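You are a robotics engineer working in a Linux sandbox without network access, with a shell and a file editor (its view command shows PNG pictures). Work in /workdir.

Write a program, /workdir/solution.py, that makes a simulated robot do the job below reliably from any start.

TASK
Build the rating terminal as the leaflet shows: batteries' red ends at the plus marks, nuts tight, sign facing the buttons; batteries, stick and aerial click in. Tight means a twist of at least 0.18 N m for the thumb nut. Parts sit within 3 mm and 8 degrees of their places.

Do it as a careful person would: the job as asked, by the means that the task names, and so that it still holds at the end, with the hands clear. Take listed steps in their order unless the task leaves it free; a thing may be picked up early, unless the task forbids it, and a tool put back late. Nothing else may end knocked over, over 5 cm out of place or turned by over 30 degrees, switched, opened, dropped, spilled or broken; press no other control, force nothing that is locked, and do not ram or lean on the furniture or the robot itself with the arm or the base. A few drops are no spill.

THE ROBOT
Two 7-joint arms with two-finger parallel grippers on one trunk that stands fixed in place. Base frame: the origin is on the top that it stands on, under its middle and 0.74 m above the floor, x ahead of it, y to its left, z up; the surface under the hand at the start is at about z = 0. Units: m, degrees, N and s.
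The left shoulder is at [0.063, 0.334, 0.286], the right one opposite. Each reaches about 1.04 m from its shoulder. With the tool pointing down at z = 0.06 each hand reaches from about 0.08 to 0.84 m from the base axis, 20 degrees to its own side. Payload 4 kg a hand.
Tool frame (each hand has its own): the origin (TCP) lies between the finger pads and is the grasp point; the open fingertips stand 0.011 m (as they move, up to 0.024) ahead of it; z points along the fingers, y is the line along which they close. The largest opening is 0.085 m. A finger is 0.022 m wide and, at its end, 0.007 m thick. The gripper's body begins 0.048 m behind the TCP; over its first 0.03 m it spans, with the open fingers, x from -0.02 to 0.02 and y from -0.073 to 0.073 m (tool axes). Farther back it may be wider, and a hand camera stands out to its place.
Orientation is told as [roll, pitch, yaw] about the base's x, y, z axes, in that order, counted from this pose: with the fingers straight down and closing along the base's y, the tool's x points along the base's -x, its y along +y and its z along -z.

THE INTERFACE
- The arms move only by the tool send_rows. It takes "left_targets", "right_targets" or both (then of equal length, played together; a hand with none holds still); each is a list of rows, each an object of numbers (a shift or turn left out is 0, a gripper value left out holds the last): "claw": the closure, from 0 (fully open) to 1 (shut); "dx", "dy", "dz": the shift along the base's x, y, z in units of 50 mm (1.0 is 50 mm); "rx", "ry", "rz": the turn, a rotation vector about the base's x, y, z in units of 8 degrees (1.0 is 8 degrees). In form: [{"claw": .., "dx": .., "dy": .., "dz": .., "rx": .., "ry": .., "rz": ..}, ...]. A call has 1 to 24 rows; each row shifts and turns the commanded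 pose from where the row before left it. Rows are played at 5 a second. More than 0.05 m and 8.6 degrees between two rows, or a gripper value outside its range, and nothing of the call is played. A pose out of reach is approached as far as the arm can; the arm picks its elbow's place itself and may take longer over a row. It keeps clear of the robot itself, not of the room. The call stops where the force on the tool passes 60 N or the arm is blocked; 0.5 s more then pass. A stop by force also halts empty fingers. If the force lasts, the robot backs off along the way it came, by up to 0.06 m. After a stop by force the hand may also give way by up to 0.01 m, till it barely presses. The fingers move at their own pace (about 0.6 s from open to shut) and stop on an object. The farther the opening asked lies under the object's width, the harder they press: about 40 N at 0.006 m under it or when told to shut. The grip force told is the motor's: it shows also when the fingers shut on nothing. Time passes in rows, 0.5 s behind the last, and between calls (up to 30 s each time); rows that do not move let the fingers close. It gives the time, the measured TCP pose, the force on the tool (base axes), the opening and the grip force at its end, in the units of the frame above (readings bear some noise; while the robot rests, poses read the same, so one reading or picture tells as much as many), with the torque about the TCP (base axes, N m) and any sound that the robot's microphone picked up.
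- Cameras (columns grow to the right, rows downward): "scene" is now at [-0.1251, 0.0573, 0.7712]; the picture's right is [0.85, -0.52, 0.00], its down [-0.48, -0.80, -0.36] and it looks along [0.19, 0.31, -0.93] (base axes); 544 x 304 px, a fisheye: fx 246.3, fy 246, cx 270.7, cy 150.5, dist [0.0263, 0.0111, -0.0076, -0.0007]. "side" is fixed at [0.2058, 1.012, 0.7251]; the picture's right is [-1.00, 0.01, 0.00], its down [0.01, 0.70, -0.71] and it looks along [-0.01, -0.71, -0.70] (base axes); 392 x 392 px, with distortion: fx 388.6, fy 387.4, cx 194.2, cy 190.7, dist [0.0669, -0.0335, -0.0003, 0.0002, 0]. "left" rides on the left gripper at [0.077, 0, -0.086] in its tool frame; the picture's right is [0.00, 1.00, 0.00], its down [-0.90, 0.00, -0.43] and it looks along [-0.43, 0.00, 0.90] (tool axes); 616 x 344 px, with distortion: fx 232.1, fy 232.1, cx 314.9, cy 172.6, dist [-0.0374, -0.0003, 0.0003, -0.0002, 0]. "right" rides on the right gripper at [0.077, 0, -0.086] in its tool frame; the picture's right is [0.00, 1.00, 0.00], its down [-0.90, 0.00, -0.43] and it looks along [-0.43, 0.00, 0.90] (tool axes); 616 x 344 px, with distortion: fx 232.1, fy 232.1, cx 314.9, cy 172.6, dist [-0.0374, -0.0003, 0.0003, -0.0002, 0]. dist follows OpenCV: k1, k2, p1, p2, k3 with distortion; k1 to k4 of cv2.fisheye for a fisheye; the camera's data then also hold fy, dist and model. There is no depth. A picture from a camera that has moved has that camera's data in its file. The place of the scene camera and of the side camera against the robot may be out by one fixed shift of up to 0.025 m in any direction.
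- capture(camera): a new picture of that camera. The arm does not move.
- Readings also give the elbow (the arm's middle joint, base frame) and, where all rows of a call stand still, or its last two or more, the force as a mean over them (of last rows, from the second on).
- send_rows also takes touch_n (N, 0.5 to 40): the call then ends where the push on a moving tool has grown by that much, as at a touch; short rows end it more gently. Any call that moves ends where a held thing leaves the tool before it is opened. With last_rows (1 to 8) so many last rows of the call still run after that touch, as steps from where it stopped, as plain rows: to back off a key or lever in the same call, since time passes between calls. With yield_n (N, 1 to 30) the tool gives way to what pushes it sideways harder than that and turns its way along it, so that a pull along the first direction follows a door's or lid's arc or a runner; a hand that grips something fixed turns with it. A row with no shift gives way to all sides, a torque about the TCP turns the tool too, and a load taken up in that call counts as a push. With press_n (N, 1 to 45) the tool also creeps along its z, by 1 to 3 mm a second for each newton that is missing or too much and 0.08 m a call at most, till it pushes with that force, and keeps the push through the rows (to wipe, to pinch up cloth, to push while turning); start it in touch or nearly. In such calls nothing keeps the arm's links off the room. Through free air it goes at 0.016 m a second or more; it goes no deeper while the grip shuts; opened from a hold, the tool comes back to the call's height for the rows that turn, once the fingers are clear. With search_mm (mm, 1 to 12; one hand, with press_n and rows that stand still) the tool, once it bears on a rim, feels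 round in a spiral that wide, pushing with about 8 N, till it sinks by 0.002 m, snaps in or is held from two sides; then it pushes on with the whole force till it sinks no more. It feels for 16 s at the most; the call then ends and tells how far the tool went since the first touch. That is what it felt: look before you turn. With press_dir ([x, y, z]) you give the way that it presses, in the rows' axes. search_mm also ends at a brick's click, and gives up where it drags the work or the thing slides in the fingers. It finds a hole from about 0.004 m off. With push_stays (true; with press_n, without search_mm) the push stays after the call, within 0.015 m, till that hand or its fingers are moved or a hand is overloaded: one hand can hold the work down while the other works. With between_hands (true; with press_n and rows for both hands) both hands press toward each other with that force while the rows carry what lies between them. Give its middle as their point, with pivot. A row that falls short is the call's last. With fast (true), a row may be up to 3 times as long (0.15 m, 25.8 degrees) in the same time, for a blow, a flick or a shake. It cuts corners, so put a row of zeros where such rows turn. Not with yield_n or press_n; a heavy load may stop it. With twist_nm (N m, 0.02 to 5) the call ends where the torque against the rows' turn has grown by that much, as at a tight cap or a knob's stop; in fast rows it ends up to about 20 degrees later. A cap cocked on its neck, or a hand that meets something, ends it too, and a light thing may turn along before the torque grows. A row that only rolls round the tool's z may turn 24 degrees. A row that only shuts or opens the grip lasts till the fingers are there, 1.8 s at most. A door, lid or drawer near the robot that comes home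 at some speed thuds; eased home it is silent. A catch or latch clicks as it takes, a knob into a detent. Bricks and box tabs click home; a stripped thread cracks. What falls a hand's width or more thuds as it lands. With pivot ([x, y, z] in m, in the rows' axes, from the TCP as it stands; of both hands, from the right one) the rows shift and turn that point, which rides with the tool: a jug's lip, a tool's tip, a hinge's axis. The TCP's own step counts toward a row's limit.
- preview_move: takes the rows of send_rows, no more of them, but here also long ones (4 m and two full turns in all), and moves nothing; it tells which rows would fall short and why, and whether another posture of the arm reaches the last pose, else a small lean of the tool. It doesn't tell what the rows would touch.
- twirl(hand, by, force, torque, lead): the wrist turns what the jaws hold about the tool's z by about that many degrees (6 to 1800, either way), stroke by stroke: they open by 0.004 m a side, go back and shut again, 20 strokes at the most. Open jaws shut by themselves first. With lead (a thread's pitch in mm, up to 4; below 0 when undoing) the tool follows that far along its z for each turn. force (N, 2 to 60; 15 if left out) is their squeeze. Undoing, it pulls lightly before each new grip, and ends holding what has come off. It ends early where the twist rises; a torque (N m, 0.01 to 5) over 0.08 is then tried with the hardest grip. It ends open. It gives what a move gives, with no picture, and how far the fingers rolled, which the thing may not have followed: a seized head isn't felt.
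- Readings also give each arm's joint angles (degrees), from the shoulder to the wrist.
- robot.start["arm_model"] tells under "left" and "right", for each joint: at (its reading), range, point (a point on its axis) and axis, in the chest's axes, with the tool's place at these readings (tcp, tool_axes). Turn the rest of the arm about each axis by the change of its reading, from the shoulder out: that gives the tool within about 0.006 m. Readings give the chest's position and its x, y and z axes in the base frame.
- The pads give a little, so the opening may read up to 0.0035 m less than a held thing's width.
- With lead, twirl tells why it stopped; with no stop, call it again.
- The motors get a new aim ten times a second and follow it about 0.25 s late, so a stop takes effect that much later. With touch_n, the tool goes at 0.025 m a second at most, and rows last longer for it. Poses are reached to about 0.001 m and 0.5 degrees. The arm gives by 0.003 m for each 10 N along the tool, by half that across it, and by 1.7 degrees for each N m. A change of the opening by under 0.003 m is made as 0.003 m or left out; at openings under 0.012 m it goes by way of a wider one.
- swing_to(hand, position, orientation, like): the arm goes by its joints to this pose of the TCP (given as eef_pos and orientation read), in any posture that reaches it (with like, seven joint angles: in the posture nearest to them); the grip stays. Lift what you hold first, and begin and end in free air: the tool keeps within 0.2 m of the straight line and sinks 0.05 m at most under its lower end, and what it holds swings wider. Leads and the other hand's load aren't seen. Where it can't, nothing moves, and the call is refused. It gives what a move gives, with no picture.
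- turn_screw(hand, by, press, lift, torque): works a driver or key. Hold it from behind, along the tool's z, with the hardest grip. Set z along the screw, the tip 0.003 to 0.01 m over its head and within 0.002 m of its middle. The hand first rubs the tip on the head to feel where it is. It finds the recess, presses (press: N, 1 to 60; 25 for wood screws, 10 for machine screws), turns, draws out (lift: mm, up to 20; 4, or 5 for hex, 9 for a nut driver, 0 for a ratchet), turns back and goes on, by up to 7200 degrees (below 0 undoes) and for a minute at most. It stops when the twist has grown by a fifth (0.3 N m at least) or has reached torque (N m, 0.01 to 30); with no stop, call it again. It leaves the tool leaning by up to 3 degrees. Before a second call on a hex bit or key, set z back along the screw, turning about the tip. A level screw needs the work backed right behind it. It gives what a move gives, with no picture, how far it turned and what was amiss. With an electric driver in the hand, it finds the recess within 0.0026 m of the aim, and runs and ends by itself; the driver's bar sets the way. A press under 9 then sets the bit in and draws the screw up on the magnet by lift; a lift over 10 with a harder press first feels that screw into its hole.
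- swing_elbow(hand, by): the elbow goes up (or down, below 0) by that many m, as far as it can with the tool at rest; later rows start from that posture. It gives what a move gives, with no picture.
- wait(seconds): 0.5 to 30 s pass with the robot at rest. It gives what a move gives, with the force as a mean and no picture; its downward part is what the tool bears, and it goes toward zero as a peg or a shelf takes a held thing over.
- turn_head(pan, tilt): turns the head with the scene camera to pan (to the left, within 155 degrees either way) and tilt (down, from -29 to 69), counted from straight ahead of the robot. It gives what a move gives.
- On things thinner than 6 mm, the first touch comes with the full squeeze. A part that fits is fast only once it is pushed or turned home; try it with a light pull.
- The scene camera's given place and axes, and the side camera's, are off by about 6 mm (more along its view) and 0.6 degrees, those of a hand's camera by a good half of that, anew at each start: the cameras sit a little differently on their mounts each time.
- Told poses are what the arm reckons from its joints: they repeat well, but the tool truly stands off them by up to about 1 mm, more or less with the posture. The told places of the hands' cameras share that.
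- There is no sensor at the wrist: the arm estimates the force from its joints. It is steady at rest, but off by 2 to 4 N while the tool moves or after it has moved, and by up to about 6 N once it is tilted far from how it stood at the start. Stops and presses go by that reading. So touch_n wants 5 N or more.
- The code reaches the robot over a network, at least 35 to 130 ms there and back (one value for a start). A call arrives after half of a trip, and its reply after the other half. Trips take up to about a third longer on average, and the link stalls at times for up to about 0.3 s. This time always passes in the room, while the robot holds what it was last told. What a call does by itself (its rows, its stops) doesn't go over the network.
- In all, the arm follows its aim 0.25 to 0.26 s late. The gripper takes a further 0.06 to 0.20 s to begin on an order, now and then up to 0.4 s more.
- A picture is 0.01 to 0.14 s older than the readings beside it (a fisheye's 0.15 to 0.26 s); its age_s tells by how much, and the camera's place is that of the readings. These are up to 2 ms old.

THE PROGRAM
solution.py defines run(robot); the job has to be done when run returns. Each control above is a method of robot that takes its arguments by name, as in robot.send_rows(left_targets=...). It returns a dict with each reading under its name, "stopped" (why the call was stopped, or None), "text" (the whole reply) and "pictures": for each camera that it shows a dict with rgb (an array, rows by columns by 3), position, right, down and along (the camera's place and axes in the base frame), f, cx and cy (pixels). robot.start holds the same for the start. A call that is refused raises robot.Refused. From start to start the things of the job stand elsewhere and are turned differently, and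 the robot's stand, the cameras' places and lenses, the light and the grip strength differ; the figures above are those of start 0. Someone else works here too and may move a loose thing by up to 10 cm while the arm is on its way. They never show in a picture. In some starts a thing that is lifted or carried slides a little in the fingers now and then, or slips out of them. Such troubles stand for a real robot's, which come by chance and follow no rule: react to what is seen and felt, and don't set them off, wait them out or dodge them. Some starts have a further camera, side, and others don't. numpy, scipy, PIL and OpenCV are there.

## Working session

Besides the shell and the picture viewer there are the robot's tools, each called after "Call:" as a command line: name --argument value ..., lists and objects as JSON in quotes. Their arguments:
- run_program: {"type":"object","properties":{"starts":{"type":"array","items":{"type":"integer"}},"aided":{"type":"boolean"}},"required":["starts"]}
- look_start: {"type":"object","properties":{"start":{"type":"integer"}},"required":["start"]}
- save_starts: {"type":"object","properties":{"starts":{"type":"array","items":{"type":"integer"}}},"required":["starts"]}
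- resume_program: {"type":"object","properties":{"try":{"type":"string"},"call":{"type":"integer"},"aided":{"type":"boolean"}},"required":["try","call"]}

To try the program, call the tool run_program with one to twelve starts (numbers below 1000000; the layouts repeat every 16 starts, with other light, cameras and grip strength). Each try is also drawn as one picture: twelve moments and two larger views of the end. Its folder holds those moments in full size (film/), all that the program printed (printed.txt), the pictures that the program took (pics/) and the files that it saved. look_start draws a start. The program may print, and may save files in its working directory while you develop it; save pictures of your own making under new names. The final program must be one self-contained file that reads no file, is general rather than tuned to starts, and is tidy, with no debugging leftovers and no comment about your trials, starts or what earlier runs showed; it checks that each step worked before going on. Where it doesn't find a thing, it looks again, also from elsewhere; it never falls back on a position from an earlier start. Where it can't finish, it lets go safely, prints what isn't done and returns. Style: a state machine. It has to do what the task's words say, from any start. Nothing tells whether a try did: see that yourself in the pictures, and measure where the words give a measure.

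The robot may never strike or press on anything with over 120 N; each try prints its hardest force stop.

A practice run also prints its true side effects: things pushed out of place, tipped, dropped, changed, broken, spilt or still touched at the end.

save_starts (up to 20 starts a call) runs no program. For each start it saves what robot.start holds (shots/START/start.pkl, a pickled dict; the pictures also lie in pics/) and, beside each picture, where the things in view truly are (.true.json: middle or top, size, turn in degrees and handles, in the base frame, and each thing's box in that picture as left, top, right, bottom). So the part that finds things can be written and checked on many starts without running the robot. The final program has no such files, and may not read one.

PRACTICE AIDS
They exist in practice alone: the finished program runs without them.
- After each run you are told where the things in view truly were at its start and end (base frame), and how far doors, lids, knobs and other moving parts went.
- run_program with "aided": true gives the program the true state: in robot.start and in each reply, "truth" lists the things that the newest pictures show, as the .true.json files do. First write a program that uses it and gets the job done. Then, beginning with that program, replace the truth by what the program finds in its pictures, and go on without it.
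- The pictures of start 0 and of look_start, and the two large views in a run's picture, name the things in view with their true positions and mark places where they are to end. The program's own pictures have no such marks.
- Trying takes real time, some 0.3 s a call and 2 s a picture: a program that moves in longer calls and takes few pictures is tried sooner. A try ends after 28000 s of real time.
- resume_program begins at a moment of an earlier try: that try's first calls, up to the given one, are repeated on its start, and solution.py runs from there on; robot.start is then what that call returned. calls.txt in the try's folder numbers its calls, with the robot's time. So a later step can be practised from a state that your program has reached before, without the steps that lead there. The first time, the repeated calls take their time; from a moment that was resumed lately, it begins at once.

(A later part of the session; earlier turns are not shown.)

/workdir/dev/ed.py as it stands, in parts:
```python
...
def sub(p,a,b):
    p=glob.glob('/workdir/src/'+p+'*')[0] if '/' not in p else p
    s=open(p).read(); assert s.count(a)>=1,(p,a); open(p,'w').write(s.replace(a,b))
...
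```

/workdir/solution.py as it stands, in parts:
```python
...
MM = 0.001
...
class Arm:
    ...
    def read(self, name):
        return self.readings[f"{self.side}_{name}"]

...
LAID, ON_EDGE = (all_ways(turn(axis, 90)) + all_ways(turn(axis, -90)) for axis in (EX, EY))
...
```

```bash
cd /workdir; cat src/40_job.py
```

```text
# --------------------------------------------------------------------------- the job

FAR_END = 0.69  # a wall may stand this far ahead of the robot
PATIENCE = 20  # setbacks allowed for one part
MISFITS = 3  # a part that has not gone in this often is put down and taken afresh
MISSES = 4  # a part that the fingers have missed this often is drawn to another spot
DETOUR = 7.0  # what putting a part down on the way costs, in the measure of a grasp's cost
ASKEW = slack((1.2, 0.4, 2), (1, 2, 2))  # how far a part may sit from where the fingers took it
SETTLED = slack((2, 2, 2), (2, 2, 3))
SIGN_LEANS = (0, -1.8, 1.8, -3.6, 3.6)  # how it may stand in its slot
THREAD_TURNS, THREAD_PITCH, TIGHT = 6, 1.0, 0.18  # turns, mm a turn, N m


class Job:
    """The state machine: each state is a method that does one step and gives the next state."""

    def __init__(self, robot):
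        self.robot = robot
        readings = dict(robot.start)
        self.left, self.right = self.arms = [Arm(robot, readings, side) for side in ("left", "right")]
        self.left.other, self.right.other = self.right, self.left
        self.case, self.tray = Thing("case", CASE_FINDER), Thing("tray", TRAY_FINDER)
        self.parts = parts_list(self.case)
        self.board, self.plate = (thing for thing in self.parts if isinstance(thing.finder, Flat))
        self.sign = self.parts[-1]
        self.things = [self.tray, self.case] + self.parts
        self.table = np.ones(GRID.shape[:2], bool)
        self.right_end = min(-0.39, self.right.pose[1, 3] - 0.085, self.right.read("elbow")[1] - 0.06)
        self.set_parking()
        self.leaflet, self.rest = None, []
        self.views, self.arm, self.failed = [], self.right, None
        self.part = self.move = self.goal = self.held = None
        self.misfits = 0

    # ---- what is where

    @property
    def furniture(self):
        walls = [(WALL, shift(0, self.right_end, 0)), (WALL, level(FAR_END, 0, 0, 90))]
        return [(TRUNK, np.eye(4))] + walls + ([] if self.leaflet is None else [(LEAFLET, self.leaflet)])

    def bodies(self, *without):
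        return self.furniture + [(thing.shape, thing.pose) for thing in self.things if thing.pose is not None and thing not in without]

    def seat(self, thing):
        return self.case.pose @ thing.seat

    def set_case(self, pose):
        self.case.pose = level(*pose[:2, 3], 0, yaw_of(pose))
        for thing in self.parts:
            if thing.fitted:
                thing.pose = self.seat(thing)

    def see_table(self):
        """Moves the wall on the right back as far as the latest views show the table."""
        right_end, left_end = table_ends(Evidence(self.views, self.furniture[:1]))
        self.right_end = min(self.right_end, right_end)
        self.set_parking()
        self.table = (GRID[..., 1] > self.right_end + 0.01) & (GRID[..., 1] < left_end - 0.01) & (GRID[..., 0] > 0)

    def near_seat(self, thing):
        return length(thing.centre - carry(self.seat(thing), thing.shape.middle)) < 0.03

    def on_seat(self, thing):
        """Whether a part that is not yet fitted stands in or on its seat."""
        offset = thing.centre - carry(self.seat(thing), thing.shape.middle)
        return length(offset[:2]) < 4 * MM and offset[2] < thing.kind.depth + 2 * MM

    def unfastened(self):
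        """The small parts that only rest in their seats and have not been inspected since they were fitted."""
        return [thing for thing in self.parts if thing.fitted and isinstance(thing.finder, Small)
                and not (thing.inspected or thing.kind.clicks or thing.kind.screws)]

    def accept(self, thing):
        thing.fitted, thing.inspected, thing.pose, self.failed = True, False, self.seat(thing), None
        return self.choose

    def look(self):
        view = self.arm.look()
        view.side, view.in_the_way = self.arm.side, self.arm.other.bodies
        return view

    def evidence(self, thing):
        """What the latest views show of a thing."""
        perches = thing.kind.perches if thing is self.part and thing.tries % 4 < 3 else ()  # now and then without: they may mislead
        return Evidence(self.views, self.bodies(thing), [moved(self.seat(thing), height * EZ) for height in perches])

    def search(self, thing, where):
        """Looks for a thing in the latest views: at its place in the tray, if it has one, and then anywhere."""
        if not self.views:
            return None
        evidence = self.evidence(thing)
        if thing.home is not None and self.tray.pose is not None:
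            home = self.tray.pose @ thing.home
            pose, merit = thing.finder.confirm(evidence.around(carry(home, thing.shape.middle)), [(home, 1)])
            if merit > 0.35:
                return pose
        return thing.finder.find(evidence, where)

    def find_large(self, *things):
        """Looks for the things afresh, one after the other."""
        for thing in things:
            thing.pose = None
        for thing in things:
            thing.pose = self.search(thing, self.table)

    def relocate(self, thing):
        """Finds a loose part again in the latest views, where it was or near there."""
        thing.last_seen = thing.centre
        thing.pose = thing.finder.near(self.evidence(thing), thing.pose)
        if thing.pose is None:
            thing.pose = self.search(thing, self.table & (lengths(GRID[..., :2] - thing.last_seen[:2]) < 0.14 + thing.shape.reach))

    def refind(self):
        self.relocate(self.part)
        if self.part.pose is None:
            raise Setback(f"the {self.part.name} is no longer where it was")

    def spare_room(self, pose):
        """How much room a hand has to spare for turning the present nut, with the case at this pose."""
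        stud = shift(*(pose @ self.part.seat)[:2, 3], 0)
        spans = np.array([arm.postures([pointing(stud[:3, 3] + z * EZ, 0) for z in (0.068, 0.068 + HOVER)])[0] for arm in self.arms])
        reach = np.minimum(spans - 0.245, 0.722 - spans).min(1).max()
        return reach if reach < 0 else clearance([stud], TURNING_HAND, self.furniture, reach)

    def holding(self):
        width = self.move.hold.width
        return width - 2.4 * MM < self.arm.width < width + 7 * MM

    def check_hold(self):
        if not self.holding():
            raise Setback(f"the {self.part.name} is not in the hand")

    def see_held(self, view, leeway, close=False):
        """Measures how the part sits in the fingers. Close over its seat, whose edges mislead, it only follows small shifts."""
        self.check_hold()
        pinch = view.tool @ shift(0, 0, fingertip(self.arm.width) - 6 * MM)
        shape = HELD_STICK if self.part.shape is STICK else self.part.shape
        others, expected = self.bodies(self.part), view.tool @ self.held
        if close:
            pose, quality = fit([view], shape, expected, others, leeway / 2, (3, 3, 2, 2, 1.5), pinch)
        else:
            pose, quality = trace_held(view, shape, expected, others, leeway, pinch)
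        if quality > 0.45:
            self.held = inverse(view.tool) @ pose

    def in_place(self, thing):
        """Whether the latest views show a part at its seat. The face plate hides the case, so it is given more leeway."""
        seat, leeway, others = self.seat(thing), 6 * MM, self.bodies(thing)
        if thing is not self.plate:
            seat, leeway = self.see_case(self.views, thing.guide, self.bodies(thing.guide)) @ thing.seat, 2.8 * MM
        starts = [seat @ turn(EX, lean) for lean in (SIGN_LEANS if thing is self.sign else [0])]
        pose, quality = max((refit(self.views, thing.shape, start, others, SETTLED) for start in starts), key=lambda found: found[1])
        if isinstance(thing.finder, Small):
            painted = max(Evidence([view], others).cover(thing.shape, pose)[0] for view in self.views)
            quality = quality + 0.1 + 0.25 * painted if painted > 0 else 0
        if thing is self.sign and sign_print(Evidence(self.views, others), pose) < 1.2:
            return False
        meant = carry(seat, thing.shape.corners)
        misses = (carry(pose, thing.shape.corners) - meant)[meant[:, 2] < meant[:, 2].min() + 0.025]
        near = lengths(misses[:, :2]).max() < leeway and np.abs(misses[:, 2]).max() < 2.8 * MM and apart(pose, seat)[1] < 7
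        return near and quality > 0.58

    def checked(self, thing):
        """Whether the latest views, or else closer ones, show a part at its seat."""
        if self.views and self.in_place(thing):
            return True
        self.look_closely(thing)
        return bool(self.views) and self.in_place(thing)

    def see_case(self, views, guide, others):
        """Measures where the case is, by the guide; gives its pose as these views have it."""
        shape = CLOSE_CASE if guide is self.case else guide.shape
        pose, quality = refit(views, shape, guide.pose, others, slack((3, 3, 0.5), (0.2, 0.2, 1.5)))
        if quality < (0.4 if apart(pose, guide.pose)[0] < 6 * MM else 0.72):
            raise Astray("the case is not where it was")
        pose = pose if guide is self.case else pose @ inverse(guide.seat)
        self.set_case(pose)
        return pose

    # ---- moving about

    def set_parking(self):
        self.left.parking = pointing((0.24, 0.66, 0.33), 240)
        self.right.parking = pointing((0.46, max(-0.36, self.right_end + 0.26), 0.33), 190)

    def park(self, arm):
        self.arm = arm
        if apart(arm.aim, arm.parking)[0] > 0.02:
            self.go(arm.parking)

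    def use(self, arm):
        """Makes an arm the one at work, and takes the other out of its way."""
        self.park(arm.other)
        self.arm = arm

    def go(self, goal, onward=()):
        """Takes the hand to the goal with what it holds."""
        load, carried = np.zeros((0, 4)), []
        if self.held is not None:
            load, carried = self.part.shape.balls(12 * MM), [self.part]
            load[:, :3] = carry(self.held, load[:, :3])
        arm, bodies = self.arm, self.bodies(*carried) + self.arm.other.bodies
        try:
            arm.travel(goal, bodies, load, onward)
        except NoWay:
            if np.abs(arm.read("joint angles"))[[2, 4]].max() < 60:
                raise
            arm.untangle(arm.parking)
            arm.travel(goal, bodies, load, onward)

    def go_to_any(self, poses):
        """Takes the hand to the first of the poses that it reaches with ease; tells whether there was one."""
        strains, balls = self.arm.strain(poses), hand_balls(round(self.arm.width, 3))
        easiest = (poses[k] for k in np.argsort(strains.round(1), kind="stable") if strains[k] < np.inf)
        for pose in itertools.islice((pose for pose in easiest if clearance([pose], balls, self.bodies(), 0.02) >= 0.02), 4):
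            with contextlib.suppress(NoWay):
                self.go(pose)
                return True
        return False

    def view_from(self, point, far, bearing):
        """A picture of a point, with the hand about that far from it and turned by about bearing from the arm's line."""
        away = unit((point - self.arm.shoulder) * (1, 1, 0))
        yaw = bearing_of(away) + 180 + bearing
        poses = [moved(pointing(point, yaw + turned, pitch) @ shift(0.02, 0, -far - more), out * away)
                 for turned in (0, 30, -30) for more in (0, 0.04) for pitch in (0, -15, 15) for out in (0, -0.05, 0.05, -0.1, 0.1)]
        return [self.look()] if self.go_to_any(poses) else []

    def view_face(self, point, normal):
        """A picture of an upright face from above and in front of it."""
        poses = [pointing(point + out * normal + up * EZ, bearing_of(-normal) + turned, pitch) @ shift(*-NOMINAL_MOUNT[:3, 3])
                 for out, up in ((0.11, 0.19), (0.14, 0.25), (0.08, 0.19)) for pitch in (0, 15) for turned in (60, -60, 90, -90)]
        return [self.look()] if self.go_to_any(poses) else []

    def use_handiest(self, point):
        """Puts to work the arm that is most at ease at a point."""
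        poses = [pointing(point, yaw) for yaw in range(0, 360, 45)]
        self.use(min(self.arms, key=lambda arm: min(arm.strain(poses).min(), 9) + 0.5 * (arm is not self.arm)))

    def look_over(self, point, far):
        """Two pictures of a point from different sides."""
        if self.held is None:
            self.use_handiest(point + far * EZ)
        twist = np.random.uniform(-30, 30)
        self.views = [view for bearing in (-45, 45) for view in self.view_from(point, far, bearing + twist)]
        for view in self.views:
            view.in_the_way = view.in_the_way + ([] if self.held is None else [(self.part.shape, view.tool @ self.held)])

    def look_closely(self, thing):
        """Two close pictures of a part; of the sign, unless it lies, one of each face."""
        if thing is not self.sign or abs(thing.pose[2, 1]) > 0.7:
            return self.look_over(thing.centre, 0.13)
        self.views = []
        for normal in (side * unit(thing.pose[:3, 1] * (1, 1, 0)) for side in SIDES):
            self.use_handiest(thing.centre + 0.08 * normal + 0.1 * EZ)
            self.views += self.view_face(thing.centre, normal)

    def look_everywhere(self, stray):
        """Pictures of the whole table from both hands; the places they are taken from stray by up to that much."""
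        self.views = []
        for arm, places in ((self.right, [(0.33, 0.06), (0.2, -0.02), (0.33, -0.12), (0.38, -0.34)]),
                            (self.left, [(0.33, 0.66), (0.33, 0.45), (0.33, 0.24), (0.18, 0.16)])):
            self.use(arm)
            arm.grip(FULL_OPENING)
            for place in places:
                if arm is self.right and self.part is None:
                    self.see_table()
                x, y = np.array(place) + np.random.uniform(-stray, stray, 2)
                spot, yaw = (x, max(y, self.right_end + 0.26), 0.3), 180 + np.random.uniform(-stray, stray) * 700
                if self.go_to_any([pointing(spot, yaw, pitch) for pitch in (12, 0, 25)][:3 if stray else 1]):
                    self.views.append(self.look())

    def placing(self, height):
        """The tool's pose that has the held part that high above its goal."""
        return moved(self.goal @ self.move.place.spin @ inverse(self.held), height * EZ)

    def short(self):
        """How far the held part stands above its goal."""
        return self.arm.pose[2, 3] - self.placing(0)[2, 3]

    def resting_places(self, rests):
        return resting_places(self.part.shape, rests, self.arms, self.bodies(self.part) + self.rest, self.table, self.part.centre)

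    def plan(self):
        """The part's next move: to its seat, or to a place from where that is easier, at once or by tipping it over."""
        thing = self.part
        bodies, whim = self.bodies(thing), thing.whim
        kind, arms, source = thing.kind, self.arms, None
        if self.held is None:
            source = Grasps(kind, thing.pose, arms, bodies, whim, self.on_seat(thing))
< truncated lines 294-454 >
...ces = list(thing.finder.spots(Evidence(self.views, self.bodies()), self.table))
            if traces:
                self.look_over(traces[(thing.searches - 1) // 2 % len(traces)], 0.12)
                thing.pose = self.search(thing, self.table)
        if thing.pose is None:
            raise Setback(f"the {thing.name} was not found")
        thing.searches = 0
        return self.approach

    def approach(self):
        """Looks at the part from beside and from above its grasp, until the grasp holds good."""
        thing = self.part
        if thing is self.sign and thing.tries:
            self.look_closely(thing)
            self.refind()
        self.move = self.plan()
        for _ in range(3):
            grasp, centre = self.move.pick, thing.centre
            self.use(self.move.arm)
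            self.arm.grip(max(grasp.opening, 0.04))
            asides = [backed(grasp.tool, 0.1) @ shift(x, side * y, 0) for x, y in ((0, 0.08), (-0.03, 0.05)) for side in SIDES]
            self.views = [self.look() for poses in ([asides[::2], asides[1::2]] if thing.tries else [asides]) if self.go_to_any(poses)]
            self.go(backed(grasp.tool, HOVER))
            self.views.append(self.look())
            if self.near_seat(thing) and thing is not self.plate:
                self.see_case(self.views, thing.guide, self.bodies(thing.guide))
            self.refind()
            for other in self.parts if thing.tries else ():
                if not (other is thing or other.fitted or other.pose is None) and length(other.centre - centre) < 0.1:
                    self.relocate(other)
            self.move = self.plan()
            if length(thing.centre - centre) < 0.02 and self.move.arm is self.arm:
                break
        if self.on_seat(thing) and angle(thing.pose[:3, 2], self.seat(thing)[:3, 2]) < 12:
            if thing.kind.clicks and not isinstance(self.failed, Stuck):
                return self.push_home
            if not (thing.kind.clicks or thing.kind.screws) and self.checked(thing):
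                return self.accept(thing)
        return self.pick

    def pick(self):
        """Grips and lifts the part. One that keeps coming askew is lifted as it is, to be put down in the open."""
        thing, grasp = self.part, self.move.pick
        thing.misses += 1
        self.use(self.move.arm)
        arm = self.arm
        arm.grip(grasp.opening)
        self.reach_for(grasp.tool, thing.name)
        if lies_flat(thing.shape, thing.pose):
            arm.skim(self.move.hold.width + 4 * MM)
        if thing.kind.screws and self.on_seat(thing):
            self.unscrew()
        arm.grip(0)
        askew = arm.width > self.move.hold.width + 1.6 * MM
        if askew and (thing.misses < 2 or not self.holding()):
            arm.grip(arm.width + 6 * MM)
            raise Setback(f"the fingers did not take the {thing.name} squarely")
        self.held = inverse(self.move.hold.tool)
        self.see_held(self.look(), slack((2.5, 0.4, 0.5), (1, 1, 2)))
        if (askew or self.near_seat(thing)) and arm.held_fast():
            self.let_go(grasp.opening)
            raise Setback(f"the {thing.name} is stuck")
        thing.misses, self.misfits = 0, MISFITS if askew else self.misfits
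        arm.line(moved(arm.aim, 0.02 * EZ), 7 * MM)
        arm.line(moved(arm.aim, 0.03 * EZ))
        return self.bring

    def unscrew(self):
        for _ in range(5):
            self.arm.twirl(-900, THREAD_PITCH, 0.7)
            if self.holding():
                return
        raise Setback("the thumb nut does not come off")

    def bring(self):
        """Carries the part to just above its seat, or above a resting place."""
        view = self.look()
        self.see_held(view, ASKEW)
        self.part.pose = view.tool @ self.held
        self.move = self.plan()
        self.goal = self.move.goal
        self.go(self.placing(self.part.kind.depth + 0.025), [self.placing(0)])
        return self.align if np.allclose(self.goal, self.seat(self.part)) else self.set_down

    def set_down(self):
        self.part.tries += 1
        self.see_held(self.look(), ASKEW)
        self.arm.line(self.placing(0.03))
        if self.arm.feel(self.placing(-0.02), 2 * MM, 6):
            self.arm.press(5, 2)
        self.arm.grip(self.arm.width + 0.8 * MM)  # fingers that open at once would kick it over
        self.let_go(self.move.place.opening)
        return self.choose

    def align(self):
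        """Lines the part up with its seat, both seen in the same picture."""
        thing = self.part
        for height in (9 * MM, 3 * MM, 3 * MM):
            view = self.look()
            self.see_held(view, ASKEW, close=height < 5 * MM)
            if self.misfits >= MISFITS:
                raise Setback(f"the {thing.name} sits badly in the hand")
            others = self.bodies(thing, thing.guide) + [(thing.shape, view.tool @ self.held)]
            self.goal = self.see_case([view], thing.guide, others) @ thing.seat
            pose = self.placing(thing.kind.depth + height)
            aside = length((pose - self.arm.aim)[:2, 3])
            self.arm.line(moved(pose, max(0, self.arm.aim[2, 3] - pose[2, 3]) * EZ))
            if self.arm.aim[2, 3] > pose[2, 3] + 0.1 * MM and self.arm.feel(pose, 4 * MM, 9):
                self.misfits += 1
                self.held = inverse(self.arm.pose) @ moved(self.arm.pose @ self.held, (thing.kind.depth - self.short()) * EZ)
                raise Setback(f"the {thing.name} hangs lower than it seemed")
            if height < 5 * MM and aside < MM:
                break
        return self.insert

    def insert(self):
        """Lowers the part into its seat, feeling for the way in where it bears on the rim."""
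        arm, thing, kind = self.arm, self.part, self.part.kind
        arm.clicked = False
        arm.feel(self.placing(-4 * MM), 1.5 * MM, 6)
        self.check_hold()
        if self.short() > kind.entered - 1.5 * MM:
            arm.press(7, 3)
        rim = self.short()
        if (rim > kind.entered or (kind.clicks and self.misfits)) and kind is not BATTERY_KIND:
            arm.press(10, 3, search_mm=6 if self.misfits % 2 else 3.5)
        if kind.clicks:
            arm.press_to_click()
        arm.ease()
        highest = np.clip(rim - 3 * MM, kind.entered, kind.entered + 3 * MM)
        click_due = kind.clicks and not self.move.hold.frail and self.misfits < 2
        if not arm.clicked and (click_due or not (2.5 if kind.screws else -5) * MM < self.short() < highest):
            self.misfits += 1
            if kind.screws:
                arm.play(between(arm.aim, moved(arm.aim @ turn(EZ, -45), 0.3 * MM * EZ)))  # in case it has caught the thread
            if not arm.held_fast():
                raise Setback(f"the {thing.name} did not go in")
        return self.tighten if kind.screws else self.release

    def push_home(self):
        """Presses a part that stands in its seat the rest of the way, with the shut fingertips on its top."""
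        thing, arm = self.part, self.arm
        seated = np.r_[thing.centre[:2], carry(self.seat(thing), thing.shape.corners)[:, 2].max() + fingertip(0)]
        if not self.go_to_any([pointing(seated + 0.04 * EZ, yaw) for yaw in range(0, 360, 30)]):
            raise NoWay(f"the top of the {thing.name} is out of reach")
        arm.grip(0)
        arm.clicked = False
        touched = arm.feel(moved(arm.aim, -0.044 * EZ), 2 * MM, 6)
        if touched:
            arm.press_to_click()
        down = touched and abs(arm.pose[2, 3] - seated[2]) < 1.5 * MM
        arm.line(moved(arm.aim, HOVER * EZ), 0.02)
        if not (arm.clicked or down):
            raise Stuck(f"the {thing.name} does not click in")
        return self.accept(thing)

    def tighten(self):
        """Runs the nut down its stud, and turns it on until it bears the twist."""
        arm, nut, width = self.arm, self.part, self.move.hold.width
        nut.pose, self.held = arm.pose @ self.held, None
        turns, lowest = 0, self.goal[2, 3] - 3 * MM + fingertip(width)
        for _ in range(7):
            arm.grip(width + 9 * MM)
            height = lowest + max(THREAD_TURNS - turns, 0) * THREAD_PITCH * MM  # the hand creeps up with each new grip
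            arm.line(pointing((*nut.centre[:2], height), heading(arm.pose)[0]))
            rolled, stopped = arm.twirl(360 * np.clip(THREAD_TURNS + 0.3 - turns, 0.6, 2.5), THREAD_PITCH, 1.4 * TIGHT)
            turns += rolled / 360
            if stopped and turns < THREAD_TURNS - 2:
                break
            if stopped and arm.width > width and any(arm.wrench(5) > 1.7 * TIGHT for _ in range(8)):
                self.accept(nut)
                arm.untangle(arm.parking)
                return self.choose
        raise Setback("the thumb nut did not get tight")

    def let_go(self, opening):
        self.part.pose, self.held = self.arm.pose @ self.held, None
        self.arm.grip(opening)
        self.arm.line(backed(self.arm.aim, HOVER), 0.02)

    def put_down(self):
        """Lowers what the hand holds straight down until something bears it, and lets go."""
        for _ in range(15):
            self.arm.feel(moved(self.arm.aim, -self.arm.aim[2, 3] * EZ), 3 * MM, 6)
            if self.arm.force[2] > -3:
                break
        self.let_go(self.arm.width + 8 * MM)

    def release(self):
        """Lets go, and looks whether the part sits in its place."""
        thing = self.part
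        self.let_go(self.move.place.opening)
        if thing.kind.clicks:
            return self.accept(thing) if self.arm.clicked else self.approach
        self.views = [self.look()]
        if not self.checked(thing):
            raise Setback(f"the {thing.name} is not in its place")
        return self.accept(thing)

    def inspect(self):
        """Looks from the front whether the parts that only rest in their seats are still there."""
        self.look_over(carry(self.case.pose, (0, -0.06, 0.03)), 0.17)
        for thing in self.unfastened():
            thing.inspected = True
            if not self.checked(thing):
                self.failed = Setback(f"the {thing.name} is not in its place")
                thing.tries += 1
                thing.lose()
        return self.choose

    # ---- the states: setbacks and the end

    def recover(self):
        """Gets the hand clear after a setback, and takes the work up again."""
        arm, thing = self.arm, self.part
        arm.ease()
        if self.held is not None:
            arm.take(self.robot.wait(seconds=1))
            if not self.holding():
                thing.pose, thing.last_seen, self.held = None, arm.pose[:3, 3], None
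                arm.grip(arm.width + 8 * MM)
        if arm.pose[2, 3] < 0.16:
            arm.play(between(arm.aim, backed(arm.aim, 0.04), 0.01))
        if self.held is not None and arm.force[2] < -9:  # the terminal hangs on the part
            self.put_down()
            return self.find_case
        if isinstance(self.failed, NoWay):
            with contextlib.suppress(self.robot.Refused):
                arm.untangle(arm.parking)
        if thing is None:
            return self.find_case if self.sign.fitted else self.survey
        if self.held is None and thing.pose is not None:
            if thing.misses >= MISSES and not self.near_seat(thing):
                return self.draw_out
            if isinstance(self.failed, (NoGrasp, NoWay)):
                return self.examine
        if isinstance(self.failed, Astray) or self.misfits == 2 or (self.held is None and thing.tries % 3 == 0):
            return self.find_case
        return self.choose if self.held is None else self.bring

    def examine(self):
        """Looks closely at how a part lies that there was no getting at, and whether a grasp can take it after all."""
        self.look_closely(self.part)
        self.refind()
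        with contextlib.suppress(NoGrasp):
            self.plan()
            return self.choose
        return self.draw_out

    def draw_out(self):
        """Draws a part that is hemmed in out into the open, with the shut fingertips pressed on its top."""
        thing = self.part
        self.left.barred, self.right.barred, thing.misses = [], [], 0
        for arm, tool, step in ways_out(thing.shape, thing.pose, self.arms, self.bodies(thing), thing.tries):
            self.use(arm)
            self.go(backed(tool, HOVER), [tool, moved(tool, step)])
            arm.grip(0)
            if arm.feel(moved(tool, -8 * MM * EZ), 3 * MM, 6):
                arm.play(between(arm.aim, moved(arm.aim, step), 4 * MM), press_n=7, press_dir=[0, 0, -1])
            arm.line(backed(arm.aim, HOVER))
            break
        thing.lose()
        return self.find_case

    def find_case(self):
        """Looks whether the case is still where it was or has been shifted; by its face plate once that is on."""
        self.look_over(self.case.centre, 0.22)
        guide, before = self.plate if self.plate.fitted else self.case, self.case.pose
        loose = [(thing.shape, thing.pose) for thing in self.things
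                 if thing.pose is not None and not thing.fitted and thing not in (self.case, self.part)]
        best, now = 0.5, None
        for spot in [before, *guide.finder.spots(Evidence(self.views, self.furniture + loose), self.table)] if self.views else []:
            if best < 0.75:
                self.set_case(spot @ turn(EZ, 180 * (apart(spot, before)[1] > 90)))
                pose, quality = refit(self.views, guide.shape, guide.pose, self.bodies(guide), CASE_FINDER.leeway)
                if quality > best:
                    best, now = quality, pose
        self.set_case(before if now is None else now)
        if now is None and isinstance(self.failed, Astray):
            raise Astray("the case was not found")
        return self.choose if self.held is None else self.bring

    def finish(self):
        """Puts down what is still held, takes the hands clear and tells what is not done."""
        with contextlib.suppress(Setback, self.robot.Refused):
            if self.held is not None:
                self.put_down()
            for arm in (self.arm, self.arm.other):
                self.park(arm)
        undone = [thing.name for thing in self.parts if not thing.fitted]
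        print(f"Not done: {', '.join(undone)} ({self.failed})." if undone else "The terminal is built.")

    def step(self, state):
        """Runs a state. A failed check, a refused call or a measurement that has no solution leads to recovery."""
        try:
            return state()
        except (Setback, self.robot.Refused, ValueError) as setback:
            self.failed, thing = setback, self.part or self.case
            thing.tries += 1
            return self.recover if thing.tries <= PATIENCE else self.finish


def run(robot):
    job = Job(robot)
    state = job.rise
    while state is not None:
        state = job.step(state)
```

```bash
cd /workdir; sed -n 1,110p src/35_parts.py; cat dev/mk.sh; cat dev/ed.py
```

```text
# --------------------------------------------------------------------------- the parts and how to hold them

HOVER = 0.055
ROUND = [turn(EZ, degrees) for degrees in range(0, 360, 15)]
PITCHES = (0, -15, 15, -30, 30, -45, 45)

Hold = collections.namedtuple("Hold", "tool width cost frail", defaults=[False])  # a frail hold is no good for pushing
Grasp = collections.namedtuple("Grasp", "tool spin opening cost")
Move = collections.namedtuple("Move", "arm hold pick place goal cost")


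@dataclasses.dataclass
class Kind:
    """What is known of a sort of part."""

    finder: object
    holds: list
    spins: list  # the turns that leave it as it was
    rests: list  # the attitudes in which it may be put down on the way
    depth: float  # how far it goes down from the rim of its seat
    entered: float = 3.5 * MM  # it has found its way in when it stands less than this above its seat
    clicks: bool = False
    screws: bool = False
    perches: tuple = ()  # the heights above its seat at which it may come to rest and is hard to make out
    in_hand: bool = False  # its only hold is the one that it was measured to be in


def holds(point, width, depths, azimuths=(0,), side=0, pitches=PITCHES, cost=0.0):
    """Tool poses in a part's frame that grip it at point, coming from above or turned by `side` about the closing axis.

    The fingers' foremost corner passes the point by one of the depths, and sideways by 3 at least; sizes are in mm.
    """
    found = []
    for azimuth, pitch, (rank, depth) in itertools.product(azimuths, pitches, enumerate(depths)):
        lean = np.sign(pitch)
        corner = pointing(np.multiply(point, MM), azimuth, side) @ shift(-lean * max(3, 11 - 0.3 * abs(pitch)) * MM, 0, depth * MM)
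        tool = corner @ turn(EY, pitch) @ shift(lean * 11 * MM, 0, -fingertip(width * MM))
        found.append(Hold(tool, width * MM, cost + 0.8 * rank + (pitch / 45) ** 2))
    return found


def crosswise(heights, width, depths, azimuths=(0,), pitches=(0, -45, 45)):
    """The holds that suit a part while it lies: square to its length at one of the heights, or aslant to stand it up."""
    return [hold._replace(frail=True) for (rank, z), side in itertools.product(enumerate(heights), SIDES)
            for hold in holds((0, 0, z), width, depths, azimuths, 90 * side, pitches, 2 + rank)]


def endwise(shape, depths, cost, spins=ROUND[:1], pitches=(0,)):
    """The holds that close on the two ends of a part, with the fingers in the middle or to one side."""
    return [hold._replace(tool=frame(None, shape.middle) @ spin @ turn(EX, 90) @ hold.tool)
            for spin, aside in itertools.product(spins, (0, -1, 1))
            for hold in holds((7 * aside, 0, 0), (shape.hi - shape.lo)[2] / MM, depths, (0, 180), 0, pitches, cost + abs(aside))]


def all_ways(attitude):
    return [spin @ attitude for spin in ROUND[::2]]


def button_kind(paint):
    finder = Small(button_shape(paint), [(EX, 0, 1, 7), (EX, 0, 0.97), (EX, 14, 0.92), (EX, 27, 0.95), (EX, 101, 0.92), (EX, 180, 0.92)])
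    grips = holds((0, 0, 19), 28, (7, 3)) + holds((0, 0, 8.5), 34.4, (6,), side=180, cost=1)
    return Kind(finder, grips, ROUND, ROUND[:1] + all_ways(turn(EX, 101)), 7 * MM, perches=(0,))


LAID, ON_EDGE = (all_ways(turn(axis, 90)) + all_ways(turn(axis, -90)) for axis in (EX, EY))
STICK_HOME, AERIAL_HOME, SIGN_HOME = shift(-0.09, 0.075, 0.004), shift(0.09, 0.075, 0.012), shift(0, 0.085, 0.012)
TRAY_FINDER = Flat(TRAY, "grey", [0], slack((6, 6, 0.3), (0.1, 0.1, 3)),
                   contents=[(STICK, STICK_HOME), (AERIAL, AERIAL_HOME), (SIGN, SIGN_HOME)])
CASE_FINDER = Flat(CASE, "grey", [0], slack((6, 6, 0.3), (0.1, 0.1, 3)))
BOARD_KIND = Kind(Flat(BOARD, "green", [0.014, 0], slack((6, 6, 2), (2, 1, 3)), BUTTON_PITCH * MM),
                  [hold for azimuth in range(0, 180, 30) for hold in holds((0, 0, 8), 17.8, [3.5], [azimuth], cost=abs(azimuth - 90) / 45)],
                  ROUND[::12], ROUND[:12:2], 9.6 * MM)
PLATE_KIND = Kind(Flat(PLATE, "white", [0.014, PLATE_SEAT * MM, 0], slack((6, 6, 2), (3, 3, 3))),
                  holds((0, BLOCK_Y, 13), 18, [6.5], (0, 180)), ROUND[:1], ROUND[::2], 18 * MM)
BATTERY_KIND = Kind(Small(BATTERY, [(EX, 90, 1), (EX, 73, 0.95), (EX, 107, 0.95), (EX, 0, 0.94), (EX, 180, 0.94)], 2.2),
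                    holds((0, 0, 0), 14, (5.5, 3.5), side=90) + holds((0, 0, 0), 14, (5.5, 3.5), side=-90)
                    + endwise(BATTERY, [5.5], 4, pitches=(0, -30, 30)) + endwise(BATTERY, [0], 6),
                    ROUND, LAID[:12], 7 * MM, 4.8 * MM, clicks=True, perches=(0, 3 * MM, 6 * MM))
NUT_KIND = Kind(Small(NUT, [(EX, 0, 1), (EX, 20, 0.94), (EX, 90, 0.95), (EX, 180, 0.92)]),
                holds((0, 0, 0), 25.6, (5, 2)) + crosswise([2.4], 25.6, [7]) + endwise(NUT, [5], 2)
                + holds((0, 0, 2.4), 25.6, [2.5], side=180, cost=1),
                ROUND, ROUND[:1] + LAID[:12], 10 * MM, 8.1 * MM, screws=True, perches=(0, 3 * MM, 6 * MM))
STICK_KIND = Kind(Marked(STICK, [(EX, 0, 1, 8), (EX, 0, 0.95), (EX, 90, 0.94), (EY, 90, 0.94), (EX, 180, 0.9)], stick_plug),
                  holds((0, 0, 32), 8.6, (12, 7), (0, 180)) + holds((0, 0, 32), 17.4, (12, 3), (90, 270), cost=0.5)
                  + crosswise([29, 14, 38], 8.6, [6], (0, 180)) + crosswise([29, 14, 38], 17.4, [3], (90, 270))
                  + endwise(STICK, [3], 4, ROUND[::6]), ROUND[:1], ROUND[::2] + LAID + ON_EDGE, 7.2 * MM, 5.9 * MM,
                  clicks=True, perches=(0, 4 * MM))
AERIAL_KIND = Kind(Small(AERIAL, [(EX, 0, 1), (EX, 91, 0.95), (EX, 75, 0.9), (EX, 105, 0.9)]),
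                   holds((0, 0, 21), 12.6, (9, 4.5)) + crosswise([22, 6, 38], 12.6, [5]) + endwise(AERIAL, [4], 5),
                   ROUND, ROUND[:1] + LAID[:12], 7 * MM, 4.5 * MM, clicks=True, perches=(0, 4 * MM))
SIGN_KIND = Kind(Marked(SIGN, [(EX, 0, 1, 15), (EX, 0, 0.92), (EY, 90, 0.92), (EX, 90, 0.94), (EX, 70, 0.9), (EX, 20, 0.9)], sign_print),
                 holds((0, 0, 63), 4, [12], (0, 180)) + crosswise([38, 58, 18], 70, (8, 1.6), (90, 270))
                 + endwise(SIGN, (8, 1.6), 3, ROUND[::12], (0, 45))
                 + crosswise([38], 70, [1.6], (90, 270), (-25, 25)) + endwise(SIGN, [1.6], 3, ROUND[::12], (-25, 25))
                 + [hold for side, z in itertools.product(SIDES, (55, 20))
                    for hold in holds((side * 20, 0, z), 4, [12], (0, 180), -90 * side, (-45, 0, 45), 2)],
                 ROUND[:1], LAID + ON_EDGE, 14 * MM, 8 * MM)


class Thing:
    """Something on the table. A part also has its seat in the case's frame, and a guide to find the seat by."""

    def __init__(self, name, finder, kind=None, guide=None, seat=None, home=None):
        self.name, self.finder, self.shape = name, finder, finder.shape
        self.kind, self.guide, self.seat, self.home = kind, guide, seat, home
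        self.pose = self.last_seen = None
        self.fitted, self.inspected, self.tries, self.searches, self.misses = False, False, 0, 0, 0

#!/bin/bash
# usage: mk.sh [RESUME path] [STOP expr] [VERBOSE]
cd /workdir; cat src/[0-4]*.py dev/harness.py > solution.py
R=${1:+$(realpath $1)}
echo "RESUME='$R'; VERBOSE=${3:-0}; STOP=lambda job,state: ${2:-False}; DROP=lambda job: ${DROP:-False}; ONLY=${ONLY:-()}" >> solution.py
[ -n "$EXTRA" ] && cat $EXTRA >> solution.py
python -m py_compile solution.py && rm -rf __pycache__
import glob
def sub(p,a,b):
    p=glob.glob('/workdir/src/'+p+'*')[0] if '/' not in p else p
    s=open(p).read(); assert s.count(a)>=1,(p,a); open(p,'w').write(s.replace(a,b))
def cut(p,a,b,new=''):
    f=glob.glob('/workdir/src/'+p+'*')[0]; s=open(f).read(); i=s.index(a); j=s.index(b,i); open(f,'w').write(s[:i]+new+s[j:])
```

```bash
cd /workdir; cp -r src /tmp/src_bak21; python - <<'E'
exec(open('dev/ed.py').read())
sub('40',"highest = np.clip(rim - 3 * MM, kind.entered, kind.entered + 3 * MM)","highest = np.clip(rim - max(3 * MM, kind.depth - kind.entered), kind.entered, kind.entered + 3 * MM)")
sub('35',"LAID + ON_EDGE, 14 * MM, 8 * MM)","LAID + ON_EDGE, 14 * MM, 4 * MM)")
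E
ls runs/063_start152/states | tail -12; bash dev/mk.sh runs/063_start152/states/0665_insert.pkl; tail -3 solution.py
```

```text
0776_recover.pkl
0785_choose.pkl
0829_pick.pkl
0852_choose.pkl
0874_pick.pkl
0892_align.pkl
0898_insert.pkl
0899_release.pkl
0908_choose.pkl
0908_inspect.pkl
0920_choose.pkl
0920_finish.pkl
    job.arm.grip(opening); job.arm.line(backed(job.arm.aim,HOVER),0.02); job.look(); _tt(job,'up')
Job.let_go=let_go
RESUME='/workdir/runs/063_start152/states/0665_insert.pkl'; VERBOSE=0; STOP=lambda job,state: False; DROP=lambda job: False; ONLY=()
```

Call:
resume_program --try "063_start152" --call 665

```text
start 152: the program ran to its end; ended at 1481 s after 186 calls; force stops 0; side effects: none; picture: runs/065_start152/film.png
truly, at the start (base frame, m): terminal case middle [0.245, 0.167, 0.022], turned -94.0 degrees; switch board middle [0.347, 0.507, 0.02], turned -86.0 degrees; face plate middle [0.173, 0.565, 0.023], turned 121.0 degrees; one-star button middle [0.202, -0.243, 0.015], turned 13.0 degrees; two-star button middle [0.102, -0.009, 0.015], turned 130.0 degrees; three-star button middle [0.354, -0.305, 0.015], turned -130.0 degrees; four-star button middle [0.23, -0.077, 0.02], turned -86.0 degrees; five-star button middle [0.07, -0.111, 0.015], turned -94.0 degrees; counter sign middle [0.398, -0.116, 0.05], turned -86.0 degrees; battery middle [0.245, -0.017, 0.019], turned -172.0 degrees; battery middle [0.124, 0.037, 0.007], turned 24.0 degrees; battery middle [0.466, -0.184, 0.007], turned -101.0 degrees; thumb nut middle [0.338, -0.075, 0.019], turned -86.0 degrees; thumb nut middle [0.37, -0.156, 0.019], turned -164.0 degrees; memory stick middle [0.382, -0.027, 0.025], turned -86.0 degrees; aerial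 middle [0.394, -0.207, 0.052], turned -86.0 degrees
truly, at the end (base frame, m): terminal case middle [0.246, 0.162, 0.022], turned -95.0 degrees; switch board middle [0.212, 0.165, 0.018], turned -95.0 degrees; face plate middle [0.245, 0.161, 0.04], turned -95.0 degrees; one-star button middle [0.219, 0.249, 0.032], turned -21.0 degrees; two-star button middle [0.215, 0.207, 0.032], turned -175.0 degrees; three-star button middle [0.212, 0.165, 0.032], turned -61.0 degrees; four-star button middle [0.208, 0.123, 0.032], turned -77.0 degrees; five-star button middle [0.204, 0.081, 0.032], turned -69.0 degrees; counter sign middle [0.291, 0.157, 0.074], turned -95.0 degrees; battery middle [0.288, 0.225, 0.019], turned -95.0 degrees; battery middle [0.282, 0.159, 0.019], turned -95.0 degrees; battery middle [0.276, 0.092, 0.019], turned -95.0 degrees; thumb nut middle [0.271, 0.046, 0.041], turned -100.0 degrees; thumb nut middle [0.292, 0.271, 0.041], turned 127.0 degrees; memory stick middle [0.297, 0.224, 0.06], turned -94.0 degrees; aerial middle [0.285, 0.09, 0.078], turned -46.0 degrees
The terminal is built.
fitted 15 time 1481.2
```

```bash
cd /workdir; cat runs/065_start152/printed.txt | head -80 | cut -c1-200; ls runs/065_start152; cat dev/lg.sh
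```

```text
The terminal is built.
fitted 15 time 1481.2
calls.txt
elbow.txt
film
film.png
log.txt
pics
printed.txt
solution.py
states
#!/bin/bash
# compact log of a run: lg.sh 019 [start]
cat /workdir/runs/$1_start${2:-*}/log.txt | sed 's/the \(left\|right\) tool went since the first touch//; s/stopped in row [0-9]* (\(left\|right\) hand)//; s/, or is held from two sides.*//; s/  */ /g; s/hardest press of base, trunk or arm so far:/HP/; s/stops so far:/st/; s/swing_to hand.*like/swing/; s/; the commanded pose is now the measured one//' | tr -d "{}'" | cut -c1-${W:-200}
```

```bash
cd /workdir; bash dev/lg.sh 065 152 | head -90
```

```text
[665 t=1194.1] insert short 17.7
 #666 1196.0 r 14 touch_n: 6 z 126.2 F [-0.5, 0.5, -0.4] w 0.004 26.4 : TOUCH
 #667 1197.1 r 3 press_n: 7 z 126.1 F [-0.3, 0.2, 7.4] w 0.004 25.6
 #668 1213.9 r 3 press_n: 10, search_mm: 3.5 z 119.5 F [-1.7, 1.4, 6.6] w 0.004 26.1 : [0.0003, -0.0003, -0.0067]
 !! SETBACK the sign did not go in
[674 t=1218.3] recover 
 #675 1219.9 r wait seconds: 1 z 131.9 F [-0.6, -0.3, -1.0] w 0.004 26.3
 fit#677 held q=0.76 d [-0.1 -0.1 0.1] [ 0.1 -0.1 0.1]
 fit#680 held q=0.84 d [-0.1 -0. 0.2] [-0. -0.6 0. ]
 fit#680 guide q=0.98 d [-0.2 -0.1 -0.1] [-0.1 -0. -0. ]
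 #682 1224.8 r 4 touch_n: 9 z 134.7 F [-1.2, -0.1, 0.7] w 0.004 25.6
 fit#683 guide q=0.98 d [ 0.3 0.1 -0. ] [-0.1 -0. -0. ]
 #685 1226.7 r 2 touch_n: 9 z 129.0 F [-0.1, 0.7, 0.1] w 0.004 26.1
[685 t=1226.7] insert short 16.6
 #686 1229.2 r 14 touch_n: 6 z 119.4 F [0.0, 0.7, 0.9] w 0.004 26.1 : TOUCH
 #687 1230.3 r 3 press_n: 7 z 119.5 F [-1.5, 0.1, 7.0] w 0.004 26.1
 #688 1247.1 r 3 press_n: 10, search_mm: 6 z 117.3 F [-7.7, -1.5, 7.6] w 0.004 26.5 : [0.0015, 0.0044, -0.0024]
 !! SETBACK the sign did not go in
[694 t=1251.5] recover 
 #695 1253.1 r wait seconds: 1 z 127.9 F [-6.4, 0.2, -2.9] w 0.0044 26.3
[696 t=1254.4] find_case 
 fit#703 guide q=0.97 d [-0.5 -0.2 -0.1] [-0. 0. 0.1]
 fit#704 held q=0.75 d [ 0.2 -0.1 0.4] [-0. -0.5 0.1]
 fit#707 held q=0.76 d [-0. -0.1 0.2] [ 0.2 -0.5 0.1]
 fit#707 guide q=0.98 d [ 0.4 0.3 -0. ] [-0.1 -0. -0.1]
 #709 1267.8 r 5 touch_n: 9 z 136.2 F [0.9, 0.0, 0.0] w 0.004 25.8
 fit#710 guide q=0.97 d [-0.3 0.3 -0.1] [-0.1 -0.1 0. ]
 #712 1269.7 r 2 touch_n: 9 z 130.2 F [0.4, -0.8, -0.3] w 0.004 26.1
[712 t=1269.7] insert short 16.7
 #713 1272.8 r 14 touch_n: 6 z 117.5 F [-0.6, -0.3, 0.6] w 0.004 26.1 : TOUCH
 #714 1274.0 r 3 press_n: 7 z 117.5 F [-1.0, 0.4, 7.0] w 0.004 26.5
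 !! SETBACK the sign did not go in
[720 t=1279.9] recover 
 #721 1281.5 r wait seconds: 1 z 129.6 F [0.3, 0.7, -1.5] w 0.004 26.3
 fit#723 held q=0.74 d [-0.1 -0. 0.2] [ 0.3 -0.4 -0.1]
[725 t=1286.1] set_down 
 fit#726 held q=0.67 d [0.1 0. 0.3] [-0.1 -0.3 -0. ]
 #728 1292.1 r 24 touch_n: 6 z 81.0 F [-0.2, -0.3, 0.9] w 0.004 26.1 : TOUCH
 #729 1293.0 r 2 press_n: 5 z 81.0 F [-0.4, -1.5, 4.3] w 0.004 26.1
[732 t=1296.8] approach sign 
 cpu 39
[773 t=1363.2] pick [420.25 151.64 2. ] tip90 
 move left STAGE [365.25 120.48 12. ] cost 4.8 tilt 0,0 open 82,82 [ 0.41 27.23 -23.22 0. ]
 #781 1389.0 l 12 touch_n: 6 z 12.1 F [-2.9, -0.6, 1.6] w 0.0824 0.8 : TOUCH
 #783 1391.1 l 1  z 16.5 F [-1.2, -0.9, 3.9] w 0.07 29.6
 fit#784 held q=0.94 d [1. 0.1 0. ] [0.2 0.6 0.1]
 fit#787 held q=0.83 d [-0. -0. -0.2] [0. 0.1 0.1]
[789 t=1400.1] set_down 
 fit#790 held q=0.71 d [-0.1 0.2 -0.1] [ 0.6 -0.4 -0. ]
 #792 1406.4 l 24 touch_n: 6 z 17.0 F [-0.9, -2.1, 2.1] w 0.07 29.6 : TOUCH
 #793 1407.3 l 2 press_n: 5 z 17.0 F [-2.2, -1.1, 5.4] w 0.07 30.1
[796 t=1411.1] approach sign 
 cpu 7
[811 t=1429.0] pick [384.56 351.55 2. ] tip90 
 move right seat cost 15.2 tilt 45,45 open 82,82 [ 0.51 58.09 43.61 55.95]
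 #817 1438.7 r 12 touch_n: 6 z 15.9 F [-0.3, -1.9, 2.2] w 0.0828 0.3 : TOUCH
 #819 1440.9 r 1  z 19.3 F [-0.5, -0.1, 1.3] w 0.07 29.5
 fit#820 held q=0.93 d [ 0.2 -0.1 0. ] [-0.4 -0.2 0.4]
 fit#823 held q=0.97 d [-0. 0.1 0.2] [ 0.1 -0.1 -0.1]
 #824 swing r [ 34. 72. -38. 54. -11. 46. 84.] [-0. -0. -0. 0. 0. -0. -0.] [ 0.2 -0.7 -0.2]
 #825 swing r [ 31. 76. -50. 54. 6. 46. 74.] [ 0. -0. 0. -0. 0. 0. -0.] [-0. -0.2 0.2]
 fit#828 held q=0.93 d [-0.1 -0. -0.1] [ 0.1 -0.2 -0. ]
 fit#828 guide q=0.85 d [-0.4 -0.3 -0.3] [-0.1 0.3 0.1]
 #830 1454.8 r 4 touch_n: 9 z 105.3 F [1.3, 1.0, -1.2] w 0.07 30.0
 fit#831 guide q=0.83 d [ 0.7 0.2 -0.1] [-0.1 0.4 0. ]
 #833 1456.7 r 2 touch_n: 9 z 99.0 F [-0.1, 2.2, -1.0] w 0.07 29.4
[833 t=1456.7] insert short 18.2
 #834 1460.3 r 14 touch_n: 6 z 81.6 F [0.7, 1.7, -0.7] w 0.07 29.5 : TOUCH
[834 t=1460.3] release short 0.8
 fit#837 guide q=0.75 d [-0.1 -0.4 -0.3] [-0.1 0.2 0. ]
 fit#837 seat q=0.93 d [0.2 0. 0. ] [-0. -0.3 0. ]
 fit#837 seat q=0.92 d [-0.2 0. 0. ] [-0. -1. -0.]
 fit#837 seat q=0.92 d [ 0.6 -0. 0. ] [-0. 0.4 0. ]
 fit#837 seat q=0.88 d [-0.5 0. 0. ] [ 0. -1.3 -0. ]
 fit#837 seat q=0.72 d [ 0.8 -0. 0. ] [0.1 0.7 0.1]
 fit#843 guide q=0.89 d [-0. -0. -0.3] [-0.2 0. -0.1]
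 fit#843 seat q=0.95 d [-0.4 0.2 -0.2] [0.2 0.4 0. ]
 fit#843 seat q=0.75 d [-0.6 0.3 2.5] [-0.1 -0.2 -0.2]
 fit#843 seat q=0.73 d [-0.3 0.2 2.4] [0.4 1.4 0. ]
 fit#843 seat q=0.75 d [-1.7 0.3 2.4] [-0.1 -2.1 0. ]
 fit#843 seat q=0.74 d [0.9 0. 2.4] [0.5 3. 0. ]
[843 t=1468.0] inspect 
 fit#849 guide q=0.91 d [ 0. 0.5 -0.2] [-0.1 0.1 0. ]
 fit#849 seat q=0.82 d [-0.2 0.1 -0.4] [0.2 0.2 0.1]
 fit#849 seat q=0.82 d [-1.4 0.2 -0.5] [ 0.1 -1.5 0.1]
 fit#849 seat q=0.83 d [ 1. -0. -0.3] [0.3 1.8 0.1]
 fit#849 seat q=0.82 d [-2.6 0.4 -0.5] [ 0.1 -3.1 0.2]
 fit#849 seat q=0.72 d [1.6 0.3 0. ] [-0.4 2.8 1.4]
[849 t=1474.3] finish 
```

```bash
cd /workdir; ls runs/065_start152/pics | head -40; grep -n "SIGN\b" src/15_models.py; sed -n 1,127p src/15_models.py | grep -n -i "slot\|sign"; grep -h "insert short" -A4 runs/063_start152/log.txt | tail -30 | cut -c1-220
```

```text
730_right.json
730_right.png
733_right.json
733_right.png
736_right.json
736_right.png
754_right.json
754_right.png
757_right.json
757_right.png
758_right.json
758_right.png
761_right.json
761_right.png
764_right.json
764_right.png
777_right.json
777_right.png
780_right.json
780_right.png
790_right.json
790_right.png
793_right.json
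793_right.png
797_right.json
797_right.png
800_right.json
800_right.png
803_right.json
803_right.png
810_left.json
810_left.png
813_left.json
813_left.png
816_left.json
816_left.png
822_right.json
822_right.png
825_right.json
825_right.png
76:SIGN = Shape([box(0, 0, 70, 4, 0, 75, PAINTS["blue"], "all")])
76:SIGN = Shape([box(0, 0, 70, 4, 0, 75, PAINTS["blue"], "all")])
```

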